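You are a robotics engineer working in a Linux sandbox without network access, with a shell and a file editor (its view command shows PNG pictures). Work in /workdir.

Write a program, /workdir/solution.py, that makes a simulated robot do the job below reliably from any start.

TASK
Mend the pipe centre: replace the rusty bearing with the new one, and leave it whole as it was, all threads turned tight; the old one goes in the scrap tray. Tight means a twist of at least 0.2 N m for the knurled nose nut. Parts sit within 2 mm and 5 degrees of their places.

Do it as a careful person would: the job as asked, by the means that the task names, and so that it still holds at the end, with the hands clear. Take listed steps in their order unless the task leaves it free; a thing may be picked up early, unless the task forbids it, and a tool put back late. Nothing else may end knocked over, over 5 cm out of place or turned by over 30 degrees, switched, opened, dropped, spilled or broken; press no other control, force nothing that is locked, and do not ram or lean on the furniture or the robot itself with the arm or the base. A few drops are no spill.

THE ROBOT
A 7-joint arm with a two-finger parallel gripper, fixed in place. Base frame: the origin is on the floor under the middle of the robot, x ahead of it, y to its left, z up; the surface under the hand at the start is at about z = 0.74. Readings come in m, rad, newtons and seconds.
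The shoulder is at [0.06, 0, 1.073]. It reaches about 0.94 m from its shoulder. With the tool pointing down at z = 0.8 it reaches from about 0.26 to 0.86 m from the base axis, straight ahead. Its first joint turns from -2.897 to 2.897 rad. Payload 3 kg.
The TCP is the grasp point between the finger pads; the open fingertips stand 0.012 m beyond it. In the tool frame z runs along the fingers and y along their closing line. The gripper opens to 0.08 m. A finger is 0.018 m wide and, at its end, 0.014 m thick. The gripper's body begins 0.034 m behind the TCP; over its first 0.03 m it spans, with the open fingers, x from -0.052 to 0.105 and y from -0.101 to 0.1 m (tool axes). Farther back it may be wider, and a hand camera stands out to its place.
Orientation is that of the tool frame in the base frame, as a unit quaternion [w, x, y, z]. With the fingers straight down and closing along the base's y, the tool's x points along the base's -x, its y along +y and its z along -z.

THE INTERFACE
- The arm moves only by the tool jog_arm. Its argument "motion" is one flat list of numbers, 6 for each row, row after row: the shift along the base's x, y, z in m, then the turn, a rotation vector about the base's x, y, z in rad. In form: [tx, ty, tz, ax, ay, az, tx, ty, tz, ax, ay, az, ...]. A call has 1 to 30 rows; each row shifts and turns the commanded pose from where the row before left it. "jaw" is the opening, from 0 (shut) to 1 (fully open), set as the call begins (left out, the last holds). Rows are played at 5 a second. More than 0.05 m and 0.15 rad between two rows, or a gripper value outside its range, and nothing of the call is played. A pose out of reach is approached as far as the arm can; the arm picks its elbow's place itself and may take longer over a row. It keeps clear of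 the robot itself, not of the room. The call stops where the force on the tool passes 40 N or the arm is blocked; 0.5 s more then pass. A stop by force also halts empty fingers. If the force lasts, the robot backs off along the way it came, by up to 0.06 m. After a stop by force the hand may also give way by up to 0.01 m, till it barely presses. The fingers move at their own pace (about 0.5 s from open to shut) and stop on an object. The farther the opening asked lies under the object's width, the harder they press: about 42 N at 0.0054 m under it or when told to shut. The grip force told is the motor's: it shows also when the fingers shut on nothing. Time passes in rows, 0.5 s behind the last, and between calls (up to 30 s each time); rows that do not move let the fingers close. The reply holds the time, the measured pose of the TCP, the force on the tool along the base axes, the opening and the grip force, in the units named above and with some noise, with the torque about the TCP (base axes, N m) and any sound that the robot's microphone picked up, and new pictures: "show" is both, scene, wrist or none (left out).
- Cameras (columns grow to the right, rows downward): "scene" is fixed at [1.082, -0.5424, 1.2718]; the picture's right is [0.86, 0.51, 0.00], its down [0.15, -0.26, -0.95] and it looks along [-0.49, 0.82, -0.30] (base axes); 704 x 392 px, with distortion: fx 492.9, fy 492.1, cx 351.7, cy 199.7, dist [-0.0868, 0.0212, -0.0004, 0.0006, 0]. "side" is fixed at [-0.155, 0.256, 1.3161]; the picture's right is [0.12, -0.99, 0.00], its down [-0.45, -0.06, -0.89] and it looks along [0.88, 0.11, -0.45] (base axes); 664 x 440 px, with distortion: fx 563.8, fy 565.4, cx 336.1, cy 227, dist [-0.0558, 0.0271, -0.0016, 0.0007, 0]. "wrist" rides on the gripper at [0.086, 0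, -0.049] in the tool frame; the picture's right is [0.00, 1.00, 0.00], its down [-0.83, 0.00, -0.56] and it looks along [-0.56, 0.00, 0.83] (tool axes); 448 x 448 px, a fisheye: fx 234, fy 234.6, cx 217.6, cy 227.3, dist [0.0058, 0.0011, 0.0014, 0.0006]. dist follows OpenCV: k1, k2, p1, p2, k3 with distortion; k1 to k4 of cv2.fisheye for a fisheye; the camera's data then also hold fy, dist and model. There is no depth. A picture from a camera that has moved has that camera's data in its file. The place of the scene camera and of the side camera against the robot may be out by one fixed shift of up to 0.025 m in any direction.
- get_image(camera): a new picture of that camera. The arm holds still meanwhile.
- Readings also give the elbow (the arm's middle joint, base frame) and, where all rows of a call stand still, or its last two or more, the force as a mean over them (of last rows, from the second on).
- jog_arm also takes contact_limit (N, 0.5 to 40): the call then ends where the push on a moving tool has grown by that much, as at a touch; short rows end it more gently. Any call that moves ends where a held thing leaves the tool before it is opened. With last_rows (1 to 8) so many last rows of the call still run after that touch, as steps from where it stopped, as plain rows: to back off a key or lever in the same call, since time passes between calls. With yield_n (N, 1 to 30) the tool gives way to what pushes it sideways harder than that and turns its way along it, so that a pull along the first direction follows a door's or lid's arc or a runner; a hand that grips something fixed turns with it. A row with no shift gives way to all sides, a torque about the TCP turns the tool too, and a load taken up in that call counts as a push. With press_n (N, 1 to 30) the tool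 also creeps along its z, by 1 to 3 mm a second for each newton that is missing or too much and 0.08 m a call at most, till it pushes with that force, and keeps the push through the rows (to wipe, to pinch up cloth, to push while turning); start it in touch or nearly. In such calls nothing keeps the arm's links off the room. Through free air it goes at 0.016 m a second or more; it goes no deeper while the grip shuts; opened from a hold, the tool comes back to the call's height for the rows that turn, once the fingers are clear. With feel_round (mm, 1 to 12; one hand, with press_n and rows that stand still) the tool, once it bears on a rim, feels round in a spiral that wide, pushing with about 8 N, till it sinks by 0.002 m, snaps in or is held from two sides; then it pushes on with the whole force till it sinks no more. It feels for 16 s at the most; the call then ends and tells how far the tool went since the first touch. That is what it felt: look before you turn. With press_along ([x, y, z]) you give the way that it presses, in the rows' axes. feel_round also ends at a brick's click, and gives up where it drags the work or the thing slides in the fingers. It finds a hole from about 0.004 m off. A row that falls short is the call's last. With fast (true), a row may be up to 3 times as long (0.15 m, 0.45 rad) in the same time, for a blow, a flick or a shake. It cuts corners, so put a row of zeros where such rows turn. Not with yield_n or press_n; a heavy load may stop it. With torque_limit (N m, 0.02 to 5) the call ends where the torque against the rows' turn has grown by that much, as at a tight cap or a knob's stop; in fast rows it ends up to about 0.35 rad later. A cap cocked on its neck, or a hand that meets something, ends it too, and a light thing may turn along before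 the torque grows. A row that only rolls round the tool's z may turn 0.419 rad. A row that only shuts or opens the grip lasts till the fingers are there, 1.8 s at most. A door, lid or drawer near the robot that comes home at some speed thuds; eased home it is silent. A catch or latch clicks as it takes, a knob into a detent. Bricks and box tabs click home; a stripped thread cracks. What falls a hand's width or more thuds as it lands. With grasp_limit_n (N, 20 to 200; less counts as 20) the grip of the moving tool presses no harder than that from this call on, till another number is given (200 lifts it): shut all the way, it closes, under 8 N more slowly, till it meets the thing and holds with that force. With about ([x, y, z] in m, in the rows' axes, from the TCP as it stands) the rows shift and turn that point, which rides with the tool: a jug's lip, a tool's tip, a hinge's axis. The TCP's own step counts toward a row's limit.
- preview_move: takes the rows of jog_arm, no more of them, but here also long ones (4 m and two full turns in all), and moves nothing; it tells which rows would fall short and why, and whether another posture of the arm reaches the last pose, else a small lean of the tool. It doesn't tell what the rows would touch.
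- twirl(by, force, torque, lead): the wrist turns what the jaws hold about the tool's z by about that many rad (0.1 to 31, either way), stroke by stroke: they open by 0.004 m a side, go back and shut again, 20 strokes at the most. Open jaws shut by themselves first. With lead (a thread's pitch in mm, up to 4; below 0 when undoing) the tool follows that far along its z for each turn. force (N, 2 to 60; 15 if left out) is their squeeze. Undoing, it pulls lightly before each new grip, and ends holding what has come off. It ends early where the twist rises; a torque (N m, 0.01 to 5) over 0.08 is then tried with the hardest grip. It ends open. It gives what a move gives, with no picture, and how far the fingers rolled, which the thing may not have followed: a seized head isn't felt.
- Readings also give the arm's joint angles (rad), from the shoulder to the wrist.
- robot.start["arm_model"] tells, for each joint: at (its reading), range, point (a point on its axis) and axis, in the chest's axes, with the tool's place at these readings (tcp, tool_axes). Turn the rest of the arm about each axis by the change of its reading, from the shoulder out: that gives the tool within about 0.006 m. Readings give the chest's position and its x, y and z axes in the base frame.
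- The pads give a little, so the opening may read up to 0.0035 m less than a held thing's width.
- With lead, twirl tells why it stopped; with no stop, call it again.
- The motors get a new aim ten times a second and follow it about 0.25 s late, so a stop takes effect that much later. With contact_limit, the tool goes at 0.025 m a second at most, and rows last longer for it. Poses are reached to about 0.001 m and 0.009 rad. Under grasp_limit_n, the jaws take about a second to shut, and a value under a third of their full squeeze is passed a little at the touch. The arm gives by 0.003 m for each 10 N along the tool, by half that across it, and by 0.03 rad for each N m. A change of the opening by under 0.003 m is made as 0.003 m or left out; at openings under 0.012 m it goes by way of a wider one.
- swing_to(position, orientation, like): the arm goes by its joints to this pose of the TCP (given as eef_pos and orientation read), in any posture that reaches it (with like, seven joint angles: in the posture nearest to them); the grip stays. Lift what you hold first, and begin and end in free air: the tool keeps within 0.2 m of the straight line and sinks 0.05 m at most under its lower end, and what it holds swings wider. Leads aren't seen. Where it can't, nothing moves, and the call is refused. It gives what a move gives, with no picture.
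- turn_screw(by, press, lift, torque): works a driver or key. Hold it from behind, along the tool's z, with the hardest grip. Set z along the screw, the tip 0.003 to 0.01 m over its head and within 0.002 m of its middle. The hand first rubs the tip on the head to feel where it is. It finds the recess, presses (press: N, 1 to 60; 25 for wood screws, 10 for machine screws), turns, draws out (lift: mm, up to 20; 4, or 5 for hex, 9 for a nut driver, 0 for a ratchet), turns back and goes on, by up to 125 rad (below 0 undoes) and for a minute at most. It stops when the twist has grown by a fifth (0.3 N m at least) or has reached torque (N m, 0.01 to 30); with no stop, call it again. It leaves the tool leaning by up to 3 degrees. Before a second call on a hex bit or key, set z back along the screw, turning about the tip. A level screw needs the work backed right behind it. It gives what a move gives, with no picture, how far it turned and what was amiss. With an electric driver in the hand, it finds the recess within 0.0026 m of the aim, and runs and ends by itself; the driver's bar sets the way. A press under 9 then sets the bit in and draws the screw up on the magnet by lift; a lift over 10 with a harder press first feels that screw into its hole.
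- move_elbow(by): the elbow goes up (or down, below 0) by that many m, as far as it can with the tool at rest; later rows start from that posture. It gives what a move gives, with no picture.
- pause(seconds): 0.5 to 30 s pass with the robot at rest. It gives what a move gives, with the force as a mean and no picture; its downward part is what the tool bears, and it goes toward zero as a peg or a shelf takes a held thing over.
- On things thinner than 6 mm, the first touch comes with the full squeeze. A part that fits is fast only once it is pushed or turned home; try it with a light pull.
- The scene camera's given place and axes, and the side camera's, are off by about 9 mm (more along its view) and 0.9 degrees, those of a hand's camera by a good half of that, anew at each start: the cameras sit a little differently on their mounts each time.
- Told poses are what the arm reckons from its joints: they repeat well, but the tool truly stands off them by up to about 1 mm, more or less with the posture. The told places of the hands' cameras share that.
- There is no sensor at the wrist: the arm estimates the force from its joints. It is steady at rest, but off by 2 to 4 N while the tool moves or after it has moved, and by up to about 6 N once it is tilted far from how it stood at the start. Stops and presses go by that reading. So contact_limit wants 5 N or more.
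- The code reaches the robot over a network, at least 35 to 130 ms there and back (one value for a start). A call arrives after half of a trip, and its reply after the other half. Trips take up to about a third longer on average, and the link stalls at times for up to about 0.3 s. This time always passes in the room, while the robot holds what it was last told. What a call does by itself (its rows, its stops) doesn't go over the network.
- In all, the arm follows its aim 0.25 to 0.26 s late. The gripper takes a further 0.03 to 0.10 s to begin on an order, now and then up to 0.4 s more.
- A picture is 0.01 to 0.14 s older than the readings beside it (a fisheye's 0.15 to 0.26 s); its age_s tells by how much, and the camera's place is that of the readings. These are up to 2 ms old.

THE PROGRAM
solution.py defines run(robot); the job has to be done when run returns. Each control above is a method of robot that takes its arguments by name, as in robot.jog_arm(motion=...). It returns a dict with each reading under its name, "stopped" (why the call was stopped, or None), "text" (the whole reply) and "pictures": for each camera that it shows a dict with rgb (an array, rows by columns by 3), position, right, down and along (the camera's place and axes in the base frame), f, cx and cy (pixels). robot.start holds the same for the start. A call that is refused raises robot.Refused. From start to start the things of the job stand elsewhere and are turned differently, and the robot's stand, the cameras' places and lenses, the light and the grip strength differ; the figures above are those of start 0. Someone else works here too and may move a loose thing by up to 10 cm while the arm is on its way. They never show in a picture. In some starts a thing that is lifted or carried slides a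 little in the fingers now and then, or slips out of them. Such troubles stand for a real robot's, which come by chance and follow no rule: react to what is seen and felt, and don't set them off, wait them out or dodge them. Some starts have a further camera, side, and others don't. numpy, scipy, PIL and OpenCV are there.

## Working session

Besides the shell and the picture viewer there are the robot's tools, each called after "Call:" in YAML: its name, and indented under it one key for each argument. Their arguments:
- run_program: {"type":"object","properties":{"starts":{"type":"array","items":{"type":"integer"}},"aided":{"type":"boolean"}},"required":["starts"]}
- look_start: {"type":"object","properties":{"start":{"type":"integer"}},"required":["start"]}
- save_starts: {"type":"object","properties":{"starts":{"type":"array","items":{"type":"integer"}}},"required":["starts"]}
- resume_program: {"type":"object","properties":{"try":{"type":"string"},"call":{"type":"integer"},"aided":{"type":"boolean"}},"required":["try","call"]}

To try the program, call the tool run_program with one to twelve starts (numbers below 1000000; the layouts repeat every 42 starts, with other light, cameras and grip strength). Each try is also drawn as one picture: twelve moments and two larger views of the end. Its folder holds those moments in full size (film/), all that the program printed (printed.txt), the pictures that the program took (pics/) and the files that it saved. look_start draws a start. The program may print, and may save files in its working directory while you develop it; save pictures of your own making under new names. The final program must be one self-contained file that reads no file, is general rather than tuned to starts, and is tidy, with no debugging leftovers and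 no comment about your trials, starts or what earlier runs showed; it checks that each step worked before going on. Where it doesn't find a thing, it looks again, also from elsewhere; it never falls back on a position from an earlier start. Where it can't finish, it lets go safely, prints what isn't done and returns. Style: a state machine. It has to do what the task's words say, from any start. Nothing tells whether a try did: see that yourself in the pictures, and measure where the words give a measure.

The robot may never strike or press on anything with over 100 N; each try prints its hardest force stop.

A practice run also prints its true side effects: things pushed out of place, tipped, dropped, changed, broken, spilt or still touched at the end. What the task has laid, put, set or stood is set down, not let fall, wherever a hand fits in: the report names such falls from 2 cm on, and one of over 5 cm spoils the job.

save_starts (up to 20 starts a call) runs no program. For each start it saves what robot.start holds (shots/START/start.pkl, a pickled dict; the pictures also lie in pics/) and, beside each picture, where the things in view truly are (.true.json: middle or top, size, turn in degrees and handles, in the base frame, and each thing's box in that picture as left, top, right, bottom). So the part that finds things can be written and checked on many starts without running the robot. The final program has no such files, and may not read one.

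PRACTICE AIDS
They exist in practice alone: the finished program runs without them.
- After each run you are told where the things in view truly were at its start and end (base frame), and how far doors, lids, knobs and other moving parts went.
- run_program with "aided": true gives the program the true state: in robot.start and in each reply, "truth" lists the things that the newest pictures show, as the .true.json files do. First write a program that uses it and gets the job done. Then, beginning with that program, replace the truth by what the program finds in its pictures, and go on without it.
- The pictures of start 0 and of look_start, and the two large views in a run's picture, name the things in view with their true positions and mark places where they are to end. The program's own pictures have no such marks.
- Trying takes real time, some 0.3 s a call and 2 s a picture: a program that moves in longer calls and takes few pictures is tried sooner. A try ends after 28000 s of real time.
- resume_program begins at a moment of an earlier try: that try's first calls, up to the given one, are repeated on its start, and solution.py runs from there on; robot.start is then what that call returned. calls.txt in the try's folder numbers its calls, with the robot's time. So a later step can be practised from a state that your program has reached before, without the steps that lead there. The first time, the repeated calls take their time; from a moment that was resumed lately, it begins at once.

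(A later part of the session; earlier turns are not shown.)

```bash
cd /workdir && wc -l src/*.py && cat src/a_head.py src/b_arm.py
```

```text
  108 src/a_head.py
  142 src/b_arm.py
  140 src/c_plan.py
  266 src/d_vision.py
   61 src/dev.py
  564 src/e_job.py
 1281 total
"""Mend the pipe centre: swap its rusty bearing for the new one.

A state machine takes the nut, collar, cone, small bearing and spacer off the spindle and parks them on the table,
puts the rusty bearing in the scrap tray, builds the centre up again round the new bearing and tightens the nut.
Things are found with the wrist camera; the spindle's axis and the seat of each part are checked by touch.
"""
from collections import Counter
from typing import NamedTuple

import cv2
import numpy as np
from scipy.optimize import least_squares
from scipy.spatial.transform import Rotation

# ---------------------------------------------------------------- the work (metres, newtons, radians)

TABLE = 0.74
SPINDLE_TIP = 0.1005          # over the table
PITCH = 0.00125
THREAD = 0.0075               # the nut's travel from loose to home
PLATE_SIZE = (0.100, 0.076, 0.014)
TRAY_SIZE = (0.130, 0.100, 0.025)
TRAY_FLOOR = 0.004
LEAFLET_SIZE = (0.420, 0.193, 0.265)
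LEAFLET_RIDGE = 0.045         # how far its top edge stands behind its middle


class Part(NamedTuple):
    name: str
    radius: float
    height: float
    seat: float               # its foot over the table, when it is home on the spindle
    rim: float                # its foot over the table, when it meets the last edge on its way there
    hold: float               # the TCP over its foot, when it is gripped
    push: float               # the force that seats it


NUT = Part("nose nut", 0.013, 0.012, 0.092, 0.1020, 0.0142, 5)
COLLAR = Part("collar", 0.014, 0.008, 0.084, 0.1005, 0.0138, 10)
CONE = Part("cone", 0.029, 0.041, 0.042, 0.0560, 0.0265, 20)
SMALL = Part("small bearing", 0.016, 0.010, 0.068, 0.0835, 0.0142, 33)
SPACER = Part("spacer", 0.013, 0.012, 0.056, 0.0675, 0.0142, 10)
RUSTY = Part("rusty bearing", 0.020, 0.012, 0.044, 0.0675, 0.0142, 33)
NEW = Part("new bearing", 0.020, 0.012, 0.044, 0.0675, 0.0160, 33)
BUILD = (NEW, SPACER, SMALL, CONE, COLLAR, NUT)

# ---------------------------------------------------------------- the robot

FINGERTIP = 0.0123            # beyond the TCP
PALM = 0.034                  # behind the TCP
FULL_OPENING = 0.08
GIVE = 0.00042                # of the arm, for each newton
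TWIST_GIVE = 0.03             # of the arm, for each N m
UPPER_ARM, FOREARM, WRIST_OFFSET, WRIST_TO_TCP = 0.3266, 0.3928, 0.088, 0.207
FOREARM_CRANK = 0.212         # between the forearm's axis and the line from elbow to wrist
ROLL_RANGE = (-3.2, 1.5)      # of the last joint, as far as the elbow stays up
UP = np.array([0.0, 0.0, 1.0])
DOWN = np.diag([-1.0, 1.0, -1.0])


def heading(angle):
    return np.array([np.cos(angle), np.sin(angle)])


def turn(axis, angle):
    return Rotation.from_euler(axis, angle).as_matrix()


def point(xy, z):
    return np.array([xy[0], xy[1], z], float)


def span(a, b):
    """The level distance between two points."""
    return float(np.hypot(a[0] - b[0], a[1] - b[1]))


class Pose(NamedTuple):
    """The TCP, the hand's turn about the vertical (not wrapped) and its tilt, camera side up, about the jaws' line."""
    p: np.ndarray
    yaw: float
    tilt: float = 0.0

    @property
    def rot(self):
        return turn("z", self.yaw) @ DOWN @ turn("y", self.tilt)

    def at(self, z):
        return self._replace(p=point(self.p, z))

    def raised(self, dz):
        return self.at(self.p[2] + dz)

    def turned(self, angle):
        return self._replace(yaw=self.yaw + angle)

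    def towards(self, other, share):
        return Pose(*(a + share * (b - a) for a, b in zip(self, other)))


class Trouble(Exception):
    """A step did not work; the state machine decides what to try next."""


class Dropped(Trouble):
    """The held part has left the fingers."""


# ---------------------------------------------------------------- moving the arm


class Arm:
    """Turns poses into rows for jog_arm and keeps track of the commanded pose, the aim."""

    def __init__(self, robot):
        self.robot = robot
        self.reading = robot.start
        self.held = None
        self.take_aim_from_reading()

    @property
    def position(self):
        return np.array(self.reading["eef_pos"], float)

    @property
    def rot(self):
        return Rotation.from_quat(np.roll(self.reading["orientation"], -1)).as_matrix()

    @property
    def pose(self):
        p, rot = self.position, self.rot
        yaw = np.arctan2(-rot[0, 1], rot[1, 1])
        roughly = np.arctan2(p[1], p[0]) - self.reading["joint angles"][6]
        return Pose(p, yaw + 2 * np.pi * np.round((roughly - yaw) / (2 * np.pi)), np.arcsin(rot[2, 0]))

    @property
    def force(self):
        return np.array(self.reading.get("mean force", self.reading["ft_force"]), float)

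    @property
    def twist(self):
        """The twist on the upright hand: the mean of the arm's estimate and of what its lag behind the aim tells."""
        return (self.reading["wrist_torque"][2] + (self.pose.yaw - self.aim.yaw) / TWIST_GIVE) / 2

    @property
    def opening(self):
        return self.reading["width"]

    def take_aim_from_reading(self):
        self.aim, self.aim_rot = self.pose, self.rot

    def jog(self, rows, **options):
        """Plays the rows; tells why they were stopped, if they were."""
        self.reading = self.robot.jog_arm(motion=[float(v) for v in np.ravel(rows)], **options)
        stopped = self.reading["stopped"]
        if stopped and "row's line" in stopped:
            self.aim = self.aim.at(self.position[2])
        elif stopped or "press_n" in options:
            self.take_aim_from_reading()
        if self.held and (self.opening < 0.6 * 2 * self.held.radius or "left the tool" in (stopped or "")):
            self.held = None
            raise Dropped("it slipped out of the fingers")
        return stopped

    def move(self, goal, pace=0.04, swing=0.13, settle=0, **options):
        """Goes straight to the goal, by at most pace and swing for each row, then stands still for settle rows."""
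        start = self.aim
        slack = Rotation.from_matrix(self.aim_rot @ start.rot.T).as_rotvec()
        angle = np.hypot(goal.yaw - start.yaw, goal.tilt - start.tilt) + np.linalg.norm(slack)
        count = int(np.ceil(max(np.linalg.norm(goal.p - start.p) / pace, angle / swing, 1)))
        shares = list(np.arange(1, count + 1) / count) + [1.0] * settle
        for first in range(0, len(shares), 30):
            rows = []
            for share in shares[first:first + 30]:
                pose = start.towards(goal, share)
                rot = Rotation.from_rotvec(slack * (1 - share)).as_matrix() @ pose.rot
                rows.append([*(pose.p - self.aim.p), *Rotation.from_matrix(rot @ self.aim_rot.T).as_rotvec()])
                self.aim, self.aim_rot = pose, rot
            stopped = self.jog(np.round(rows, 7), **options)
            if stopped:
                return stopped
        return None

    def go(self, goal, **options):
        """A move through free air."""
        stopped = self.move(goal, **options)
        if stopped:
            raise Trouble(f"a move was stopped: {stopped}")

    def roll(self, angle, rise=0.0, swing=0.4):
        """Turns the upright hand about its own axis."""
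        count = int(abs(angle) / swing) + 1
        row = np.array([0, 0, rise, 0, 0, angle]) / count
        self.aim, self.aim_rot = self.aim.turned(angle).raised(rise), turn("z", angle) @ self.aim_rot
        if self.jog([row] * count):
            raise Trouble("a turn of the hand was stopped")

    def rest(self, rows=2, **options):
        return self.jog(np.zeros((rows, 6)), **options)

    def trim(self, share=0.7):
        """In free air: takes the following error into the aim, so that the next move makes up for it."""
        lean = Rotation.from_matrix(self.rot @ self.aim_rot.T).as_rotvec()
        self.aim = self.aim._replace(p=self.aim.p + share * (self.position - self.aim.p))
        self.aim_rot = Rotation.from_rotvec(share * lean).as_matrix() @ self.aim_rot

    def open(self, width):
        self.held = None
        self.rest(1, jaw=min(width / FULL_OPENING, 1.0))

    def grip(self, part):
        """Shuts the jaws and checks by their opening that they hold the part."""
        self.rest(1, jaw=0.0)
        self.rest(1)
        if not -0.004 < self.opening - 2 * part.radius < 0.0015:
            raise Trouble(f"the jaws shut to {1000 * self.opening:.0f} mm, which is not the {part.name}")
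        self.held = part

    def lower(self, z, limit=8):
        """Goes down gently to z or till something is in the way; tells how far above z it ended."""
        for _ in range(4):
            before = self.position[2]
            stopped = self.move(self.aim.at(z), pace=0.004, contact_limit=limit)
            if not stopped or self.position[2] > before - 0.001:
                break
        return self.position[2] - z

    def press(self, force, floor=-np.inf):
        """Pushes down step by step, shedding side loads, till it sinks no more under the force or is at the floor."""
        firm = 0
        for _ in range(40):
            z = self.position[2]
            step = np.clip((force - self.force[2]) * GIVE, 0.0, 0.004)
            aside = np.clip(self.force[:2] * GIVE / 2, -0.001, 0.001) if self.force[2] > 4 else np.zeros(2)
            self.move(self.aim._replace(p=self.aim.p + [*aside, -step]), settle=2)
            firm = firm + 1 if self.force[2] > force - 2.5 and z - self.position[2] < 0.0003 else 0
            if firm == 2 or self.position[2] < floor:
                break
        return self.position[2]

    def relax(self):
        """Brings the aim back to where the hand is, so that it pushes on nothing."""
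        self.move(self.aim._replace(p=self.position))

    def look(self):
        """A wrist picture taken at rest."""
        self.rest(1, show="wrist")
        return self.reading["pictures"]["wrist"]
```

```bash
cd /workdir && cat src/c_plan.py src/d_vision.py
```

```text
# ---------------------------------------------------------------- keeping clear of things


class Place(NamedTuple):
    """Where a thing stands on the table."""
    xy: np.ndarray
    yaw: float

    def to_base(self, points):
        return points @ turn("z", self.yaw).T + point(self.xy, TABLE)


def lattice(*sides):
    """Points that fill a box, given as (from, to, count) for each axis."""
    return np.stack(np.meshgrid(*(np.linspace(*side) for side in sides)), -1).reshape(-1, len(sides))


def disc(xy, radius, z):
    rim = heading(np.linspace(0, 2 * np.pi, 16, endpoint=False)).T * radius
    return np.c_[np.vstack([rim, rim / 2, [0, 0]]) + xy, np.full(33, z)]


def leaflet_points():
    width, depth, height = LEAFLET_SIZE
    x, side, up = lattice((-width / 2, width / 2, 29), (-depth / 2, depth / 2, 2), (0, 1, 20)).T
    return np.c_[x, side + up * (LEAFLET_RIDGE - side), up * height]


def hand_boxes(opening, held):
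    """The hand as boxes in the tool frame, each from one corner to the other; the fingers come first."""
    tips, roots = opening / 2 + 0.016, opening / 2 + 0.027
    load = held.radius if held else 0.0105
    return np.array([[(-load, -tips, -0.008), (load, tips, held.hold if held else FINGERTIP)],
                     [(-0.0105, -roots, -PALM), (0.0105, roots, -0.008)],
                     [(-0.032, -0.103, -0.105), (0.032, 0.103, -PALM)],
                     [(0.03, -0.022, -0.095), (0.105, 0.022, -PALM)],
                     [(-0.052, -0.03, -0.1), (-0.03, 0.03, -0.045)]])


def distance_to_rod(points, a, b):
    share = np.clip((points - a) @ (b - a) / np.dot(b - a, b - a), 0, 1)
    return np.linalg.norm(points - a - share[:, None] * (b - a), axis=1).min()


class Planner:
    """Picks postures and ways that are within reach and clear of the things on the table."""
    AMPLE = 0.025

    def __init__(self, start):
        self.shoulder = np.array(start["chest position"]) + start["arm_model"]["point"][1]

    def bearing(self, p):
        return float(np.arctan2(p[1] - self.shoulder[1], p[0] - self.shoulder[0]))

    def polar(self, bearing, distance, z):
        return point(self.shoulder[:2] + distance * heading(bearing), z)

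    def posture(self, pose):
        """With the elbow up: the wrist, the direction of the forearm, and the reach to spare."""
        axis = pose.rot[:, 2]
        head = pose.p - WRIST_TO_TCP * axis
        along = point(heading(self.bearing(head)), 0)
        for _ in range(3):
            across = along - (along @ axis) * axis
            wrist = head - WRIST_OFFSET * across / np.linalg.norm(across)
            out, rise = span(wrist, self.shoulder), wrist[2] - self.shoulder[2]
            far = np.hypot(out, rise)
            bend = np.arccos(np.clip((FOREARM ** 2 + far ** 2 - UPPER_ARM ** 2) / (2 * FOREARM * far), -1, 1))
            slope = np.arctan2(rise, out) - bend - FOREARM_CRANK
            along = point(np.cos(slope) * heading(self.bearing(wrist)), np.sin(slope))
        return wrist, along, UPPER_ARM + FOREARM - far

    def reaches(self, pose):
        return self.posture(pose)[2] > 0.003

    def clearance(self, pose, obstacles, opening, held=None):
        """The least gap between the robot and the obstacles or the table, counted up to AMPLE."""
        wrist, along, spare = self.posture(pose)
        if spare < 0.003:
            return spare - 0.05
        rot, boxes = pose.rot, hand_boxes(opening, held)
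        middles, halves = boxes.mean(1), (boxes[:, 1] - boxes[:, 0]) / 2
        lowest = pose.p[2] + middles[2:] @ rot[2] - halves[2:] @ np.abs(rot[2])
        local = (obstacles - pose.p) @ rot
        outside = np.abs(local[np.linalg.norm(local, axis=1) < 0.2] - middles[:, None]) - halves[:, None]
        gaps = np.linalg.norm(np.maximum(outside, 0), axis=2) + np.minimum(outside.max(2), 0)
        axis = rot[:, 2]
        hinge = np.cross(along, axis) / np.linalg.norm(np.cross(along, axis))
        return min(self.AMPLE, gaps.min(initial=1.0), 2 * (lowest.min() - TABLE),
                   distance_to_rod(obstacles, pose.p - 0.14 * axis, pose.p - 0.22 * axis) - 0.07,
                   distance_to_rod(obstacles, wrist, pose.p - WRIST_TO_TCP * axis) - 0.06,
                   distance_to_rod(obstacles, wrist - 0.075 * hinge, wrist + 0.075 * hinge) - 0.058,
                   distance_to_rod(obstacles, wrist, wrist - 0.38 * along) - 0.06)

    def yaws(self, xy, step=np.pi / 12):
        """The turns that the hand can have over a place."""
        return self.bearing(xy) - np.arange(np.ceil(ROLL_RANGE[0] / step), ROLL_RANGE[1] / step) * step

    def best(self, choices, obstacles, opening, yaw, held=None):
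        """Of the choices, each a list of poses, the one that is clear, upright and near the given yaw; or None."""
        def merit(poses):
            gap = min(self.clearance(pose, obstacles, opening, held) for pose in poses)
            roll = self.bearing(poses[0].p) - poses[0].yaw
            strain = max(0.0, abs(roll - np.mean(ROLL_RANGE)) - 1.6)
            spare = min(self.posture(poses[0])[2], 0.01)
            worth = gap + spare - 0.012 * abs(poses[0].tilt) - 0.003 * strain - 0.001 * abs(poses[0].yaw - yaw)
            return worth if gap > 0.002 else -np.inf

        merits = [merit(poses) for poses in choices]
        return choices[int(np.argmax(merits))] if merits and max(merits) > -np.inf else None

    def within_reach(self, pose):
        """The pose, drawn towards the shoulder as far as needed."""
        while not self.reaches(pose):
            pose = pose._replace(p=pose.p - 0.005 * point(heading(self.bearing(pose.p)), 0))
        return pose

    def way(self, start, goal, obstacles, opening, held):
        """Poses that lead to the goal: up, across and down, at the least height that is clear."""
        def gap(poses):
            gaps = [self.AMPLE]
            for a, b in zip(poses, poses[1:]):
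                count = int(np.linalg.norm(b.p - a.p) / 0.015 + abs(b.yaw - a.yaw) / 0.15) + 3
                gaps += [self.clearance(a.towards(b, s), obstacles, opening, held) for s in np.linspace(0, 1, count)]
            return min(gaps)

        enough = min(0.012, gap([start, start]) - 0.002, gap([goal, goal]) - 0.002)
        ways, top = [], max(start.p[2], goal.p[2])
        for z in [top] + [z for z in TABLE + np.array([0.16, 0.21, 0.27, 0.34, 0.41]) if z > top]:
            over_start, over_goal = self.within_reach(start.at(z)), self.within_reach(goal.at(z))
            middle = over_start.towards(over_goal, 0.5)
            inside = middle._replace(p=self.polar(self.bearing(middle.p), span(middle.p, self.shoulder) - 0.06, z))
            for between in ([], [self.within_reach(middle)], [self.within_reach(inside)]):
                poses = [start, over_start, *between, over_goal, goal]
                ways.append((gap(poses), poses[1:]))
                if ways[-1][0] >= enough:
                    return ways[-1][1]
        return max(ways, key=lambda way: way[0])[1]


# ---------------------------------------------------------------- seeing

# Colours as multiples of the table's; each part's top face as rings (outer radius, colour), from the outside in.
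BRASS, STEEL, RUST = (1.25, 0.95, 0.33), (1.2, 1.2, 1.2), (0.9, 0.55, 0.38)
BLACK, HOLE = (0.4, 0.4, 0.4), (0.28, 0.27, 0.25)
FACES = {
    NUT: ((0.013, BRASS), (0.004, HOLE)),
    COLLAR: ((0.014, BLACK), (0.0042, (0.17, 0.17, 0.17))),
    CONE: ((0.0185, STEEL), (0.009, HOLE)),
    SMALL: ((0.016, STEEL), (0.0137, BLACK), (0.0088, STEEL), (0.006, HOLE)),
    SPACER: ((0.013, BRASS), (0.0087, HOLE)),
    RUSTY: ((0.02, RUST), (0.0175, (0.55, 0.45, 0.38)), (0.0115, RUST), (0.0085, HOLE)),
    NEW: ((0.02, STEEL), (0.0175, (0.45, 0.7, 1.2)), (0.0115, STEEL), (0.0085, BLACK)),
}


def ramp(values, low, high):
    return np.clip((values - low) / (high - low), 0, 1)


def outline(length, width, z, count=4):
    """Points along the sides of a level rectangle."""
    points = lattice((-length / 2, length / 2, count + 1), (-width / 2, width / 2, count), (z, z, 1))
    return points[(np.abs(points[:, :2]) > (length / 2 - 1e-6, width / 2 - 1e-6)).any(1)]


class View:
    """A wrist picture in logarithmic colours. The mount is the camera's error: a shift and a turn in its own axes."""

    def __init__(self, picture, pose, opening, held, mount):
        self.picture, self.mount = picture, mount
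        self.colours = np.log(cv2.GaussianBlur(picture["rgb"].astype(np.float32), (0, 0), 0.6) + 6)
        hidden = (picture["rgb"].max(2) < 12).astype(np.uint8)
        hidden = cv2.morphologyEx(hidden, cv2.MORPH_OPEN, np.ones((15, 15)))
        bodies = [lattice((-0.011, 0.011, 3), (side * opening / 2, side * (opening / 2 + 0.026), 3),
                          (-PALM, FINGERTIP, 3)) for side in (-1, 1)]
        bodies.append(lattice((-0.03, 0.03, 3), (-0.1, 0.1, 9), (-PALM, -PALM, 1)))
        if held:
            bodies += [np.vstack([disc((0, 0), held.radius, held.hold - z) for z in (0, held.height)])]
        for body in bodies:
            pixels = self.project(body @ pose.rot.T + pose.p).astype(np.int32)
            cv2.fillConvexPoly(hidden, cv2.convexHull(pixels), 1)
        self.usable = 1 - cv2.dilate(hidden, np.ones((15, 15))).astype(np.float32)

    def frame(self, mount=None):
        """The camera's place, and its axes as columns."""
        mount = self.mount if mount is None else mount
        axes = np.column_stack([self.picture[name] for name in ("right", "down", "along")])
        return self.picture["position"] + axes @ mount[:3], axes @ Rotation.from_rotvec(mount[3:]).as_matrix()

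    def project(self, points, mount=None):
        lens, (position, axes) = self.picture, self.frame(mount)
        rays = (points - position) @ axes
        aside = np.hypot(rays[..., 0], rays[..., 1]) + 1e-9
        angle = np.arctan2(aside, rays[..., 2])
        angle = angle * np.polyval([*lens["dist"][::-1], 1], angle ** 2)
        return rays[..., :2] * (angle / aside)[..., None] * (lens["f"], lens["fy"]) + (lens["cx"], lens["cy"])

    def sample(self, image, points):
        """The image's values where a table of points shows in it; zero outside."""
        pixels = self.project(points).astype(np.float32)
        return cv2.remap(image, pixels[..., 0], pixels[..., 1], cv2.INTER_LINEAR)

    def plan(self, centre, reach, cell, z):
        """The level square round the centre, as from straight above: its points, their colours, and which are seen."""
        count = int(reach / cell)
        side = (-count * cell, count * cell, 2 * count + 1)
        points = lattice(side, side, (0, 0, 1)).reshape(side[2], side[2], 3) + point(centre, z)
        return points, self.sample(self.colours, points), self.sample(self.usable, points) > 0.99

    def table_colour(self, centre, reach):
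        """The commonest colour round a place on the table, or None if too little of it is seen."""
        _, colours, seen = self.plan(centre, reach, 0.005, TABLE)
        return np.median(colours[seen], axis=0) if seen.mean() > 0.3 else None

    def tint(self, name):
        """For each pixel, from 0 to 1, how much it has the named colour."""
        red, green, blue = cv2.split(self.colours)
        return self.usable * {"red": ramp(red - np.maximum(green, blue), 0.35, 0.7),
                              "green": ramp(green - red, 0.15, 0.35) * ramp(green - blue, 0.0, 0.1),
                              "blue": ramp(blue - red, 0.15, 0.45),
                              "brass": ramp(red - blue, 0.35, 0.7) * ramp(green - blue, 0.2, 0.45)}[name]

    def likeness(self, part, centre, reach, floor, close=False):
        """How well the part's top face fits at each point round the centre; close also draws the side that shows."""
        cell = 0.0005 if close else 0.001
        half, top = int((part.radius + 0.005) / cell), floor + part.height
        points, colours, seen = self.plan(centre, reach + half * cell, cell, top)
        if not seen.any():
            return points[:1, :1], np.zeros((1, 1))
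        colours[~seen] = np.median(colours[seen], axis=0)
        camera = self.frame()[0]
        offsets = lattice(*[(-half * cell, half * cell, 2 * half + 1)] * 2).reshape(2 * half + 1, -1, 2)
        pattern = np.ones((*offsets.shape[:2], 3), np.float32)
        if close and part != CONE:
            for depth in np.linspace(0, part.height, 8):
                shift = (camera[:2] - centre) * depth / (camera[2] - top + depth)
                pattern[np.linalg.norm(offsets - shift, axis=2) < part.radius] = 0.75 * np.array(FACES[part][0][1])
        for radius, colour in FACES[part]:
            pattern[np.linalg.norm(offsets, axis=2) < radius] = colour
        blur = 0.9 * np.linalg.norm(camera - point(centre, top)) / self.picture["f"]
        pattern = np.log(cv2.GaussianBlur(pattern, (0, 0), blur / cell))
        weights = np.float32(np.linalg.norm(offsets, axis=2) < half * cell)[..., None]
        pattern = weights * (pattern - (weights * pattern).sum((0, 1)) / weights.sum())

        def correlate(image, kernel):
            return cv2.matchTemplate(image, kernel, cv2.TM_CCORR)

        colours -= colours.mean((0, 1))
        spread = sum(correlate(c * c, weights) - correlate(c, weights) ** 2 / weights.sum() for c in cv2.split(colours))
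        energy = (pattern ** 2).sum()
        fit = correlate(colours, pattern) / np.sqrt(energy * np.maximum(spread, 0.3 * energy))
        return points[half:-half, half:-half], fit * seen[half:-half, half:-half]

    def best_fit(self, part, centre, floor):
        """The place near the centre where the part fits best, and how well."""
        points, fit = self.likeness(part, centre, 0.005, floor, close=True)
        return points.reshape(-1, 3)[fit.argmax(), :2], fit.max()

    def find(self, part, centre, reach, floor=TABLE, least=0.7):
        """The place of the part, standing at the height of floor within reach of the centre; or None."""
        points, fit = self.likeness(part, centre, reach, floor)
        peaks = (fit == cv2.dilate(fit, np.ones((15, 15)))) & (fit > least - 0.25)
        found, camera = [], self.frame()[0]
        for peak in points[peaks][np.argsort(-fit[peaks])][:6]:
            xy, score = self.best_fit(part, peak[:2], floor)
            ray = (peak - camera) / (peak[2] - camera[2])
            rivals = [self.best_fit(other, (peak + ray * (other.height - part.height))[:2], floor)[1]
                      for other in FACES if other != part]
            if score > max(least, *rivals):
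                found.append((score, xy))
        return max(found, key=lambda find: find[0])[1] if found else None


def locate(views, images, marks, centre, reach, cell, yaws):
    """Searches, coarse to fine, for the place where a thing's marks best agree with the pictures.

    marks(margin) lists, for each kind of image, points of the thing that should be lit in it and points round the
    thing that should not. Tells the place and, for each view, the agreement from 0 to 1.
    """
    yaw_step = yaws[1] - yaws[0] if len(yaws) > 1 else 0.0
    for margin in (cell, 0.008, 0.005):
        side = (-reach, reach, 2 * int(reach / cell) + 1)
        spots = lattice(side, side) + centre
        best = None
        for yaw in yaws:
            scores = np.zeros((len(views), len(spots)))
            for kind, (inside, outside) in enumerate(marks(margin)):
                points = Place((0, 0), yaw).to_base(np.vstack([inside, outside])) + np.c_[spots, 0 * spots[:, 0]][:, None]
                for row, view in enumerate(views):
                    lit = view.sample(images[row][kind], points)
                    scores[row] += lit[:, :len(inside)].mean(1) - lit[:, len(inside):].mean(1)
            index = scores.sum(0).argmax()
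            if best is None or scores[:, index].sum() > best[1].sum():
                best = Place(spots[index], yaw), scores[:, index] / len(images[0])
        centre, reach, cell, yaw_step = best[0].xy, 1.5 * cell, cell / 3, yaw_step / 3
        yaws = np.unique(best[0].yaw + yaw_step * np.arange(-4, 5))
    return best


def find_plate(views, centre, reach):
    """The pipe centre: a green plate with a brass nut high over it, in two views at least."""
    def marks(margin):
        length, width, height = PLATE_SIZE
        nut = NUT.seat + NUT.height / 2
        return [(outline(length - 0.016, width - 0.016, height), outline(length + 3 * margin, width + 3 * margin, height)),
                (disc((0, 0), 0.008, nut)[::4], disc((0, 0), 0.035, nut)[:16:2])]

    images = [(view.tint("green"), view.tint("brass")) for view in views]
    place, scores = locate(views, images, marks, centre, reach, 0.013, np.arange(6) * np.pi / 6)
    return place if (scores > 0.4).sum() >= 2 else None


def find_tray(views, centre, reach):
    def marks(margin):
        length, width, height = TRAY_SIZE
        return [(outline(length - 2 * margin, width - 2 * margin, height / 2),
                 outline(length + 2 * margin, width + 2 * margin, height / 2))]

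    place, scores = locate(views, [(view.tint("red"),) for view in views], marks, centre, reach, 0.015,
                           np.arange(8) * np.pi / 8)
    return place if scores.max() > 0.5 else None


def find_blue_ring(views, centre, reach):
    """The new bearing from afar, by its blue seal."""
    def marks(margin):
        return [(disc((0, 0), 0.0145, NEW.height)[:16], disc((0, 0), 0.025 + margin, NEW.height)[:16])]

    images = [(cv2.dilate(view.tint("blue"), np.ones((3, 3))),) for view in views]
    place, scores = locate(views, images, marks, centre, reach, 0.008, [0.0])
    return place.xy if scores.max() > 0.45 else None


def find_leaflet(views, near):
    """The leaning leaflet, by the edges of its page, which is paler than the table."""
    def marks(margin):
        width, depth, height = LEAFLET_SIZE
        slope = np.array([0, depth / 2 + LEAFLET_RIDGE, height])
        page = np.linalg.norm(slope)
        rims = []
        for inset in (margin, -margin):
            side = width / 2 - inset
            rim = [(x, inset) for x in np.linspace(-0.9 * side, 0.9 * side, 8)]
            rim += [(x, up) for x in (-side, side) for up in np.linspace(0.1 * page, 0.9 * page, 5)]
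            rims.append(np.array([(x, -depth / 2, 0) + slope * up / page for x, up in rim]))
        return [rims]

    tables = [view.table_colour(near, 0.16) for view in views]
    views = [view for view, table in zip(views, tables) if table is not None]
    images = [(view.usable * ramp((view.colours - table).mean(2), 0.12, 0.3),)
              for view, table in zip(views, [table for table in tables if table is not None])]
    place, scores = locate(views, images, marks, near, 0.5, 0.02, np.arange(48) * np.pi / 24)
    return place if scores.max() > 0.3 else None


class TableMap:
    """Which part of the table round the spindle is bare."""
    REACH, CELL = 0.6, 0.005

    def __init__(self, views, centre):
        self.centre, self.bare = centre, False
        for view in views:
            table = view.table_colour(centre, 0.16)
            self.points, colours, seen = view.plan(centre, self.REACH, self.CELL, TABLE)
            if table is not None:
                change = cv2.blur(colours, (2, 2)) - table
                shade = change.mean(2)
                self.bare |= seen & (-0.5 < shade) & (shade < 0.3) & (np.ptp(change, axis=2) < 0.12)
        self.bare = cv2.morphologyEx(np.uint8(self.bare), cv2.MORPH_CLOSE, np.ones((2, 2)))
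        self.room = None

    def mark(self, xy, radius, bare):
        self.bare[np.linalg.norm(self.points[..., :2] - xy, axis=2) < radius] = bare
        self.room = cv2.distanceTransform(np.pad(self.bare, 1), cv2.DIST_L2, 5)[1:-1, 1:-1] * self.CELL

    def bare_radius(self, xy):
        column, row = np.clip(np.round((xy - self.centre + self.REACH) / self.CELL), 0, len(self.room) - 1).astype(int)
        return self.room[row, column]


def is_bare(view, xy, radius):
    """Whether nothing shows on the table within the radius of the place."""
    points, colours, seen = view.plan(xy, radius, 0.002, TABLE)
    seen &= np.linalg.norm(points[..., :2] - xy, axis=2) < radius
    return not seen.any() or (np.abs(colours[seen] - np.median(colours[seen], axis=0)).max(1) > 0.4).mean() < 0.01


def calibrate(views, guess):
    """From views of the nut with the hand turned about it: the spindle's place and the error of the camera's mount."""
    top = TABLE + NUT.seat + NUT.height
    sights = [(view, view.find(NUT, guess, 0.03, top - NUT.height, least=0.55)) for view in views]
    sights = [(view, view.project(point(xy, top))) for view, xy in sights if xy is not None]
    if len(sights) < 4:
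        raise Trouble("the nut does not show from close by")

    def errors(x):
        misses = [view.project(point(x[:2], top), x[2:]) - pixel for view, pixel in sights]
        return np.r_[np.ravel(misses) / 0.7, x[2:5] / 0.004, x[5:] / 0.007]

    fit = least_squares(errors, np.r_[guess, np.zeros(6)], x_scale=0.001, loss="soft_l1")
    if np.abs(fit.fun[:-6]).max() > 6:
        raise Trouble("the views of the nut do not agree")
    return fit.x[:2], fit.x[2:]
```

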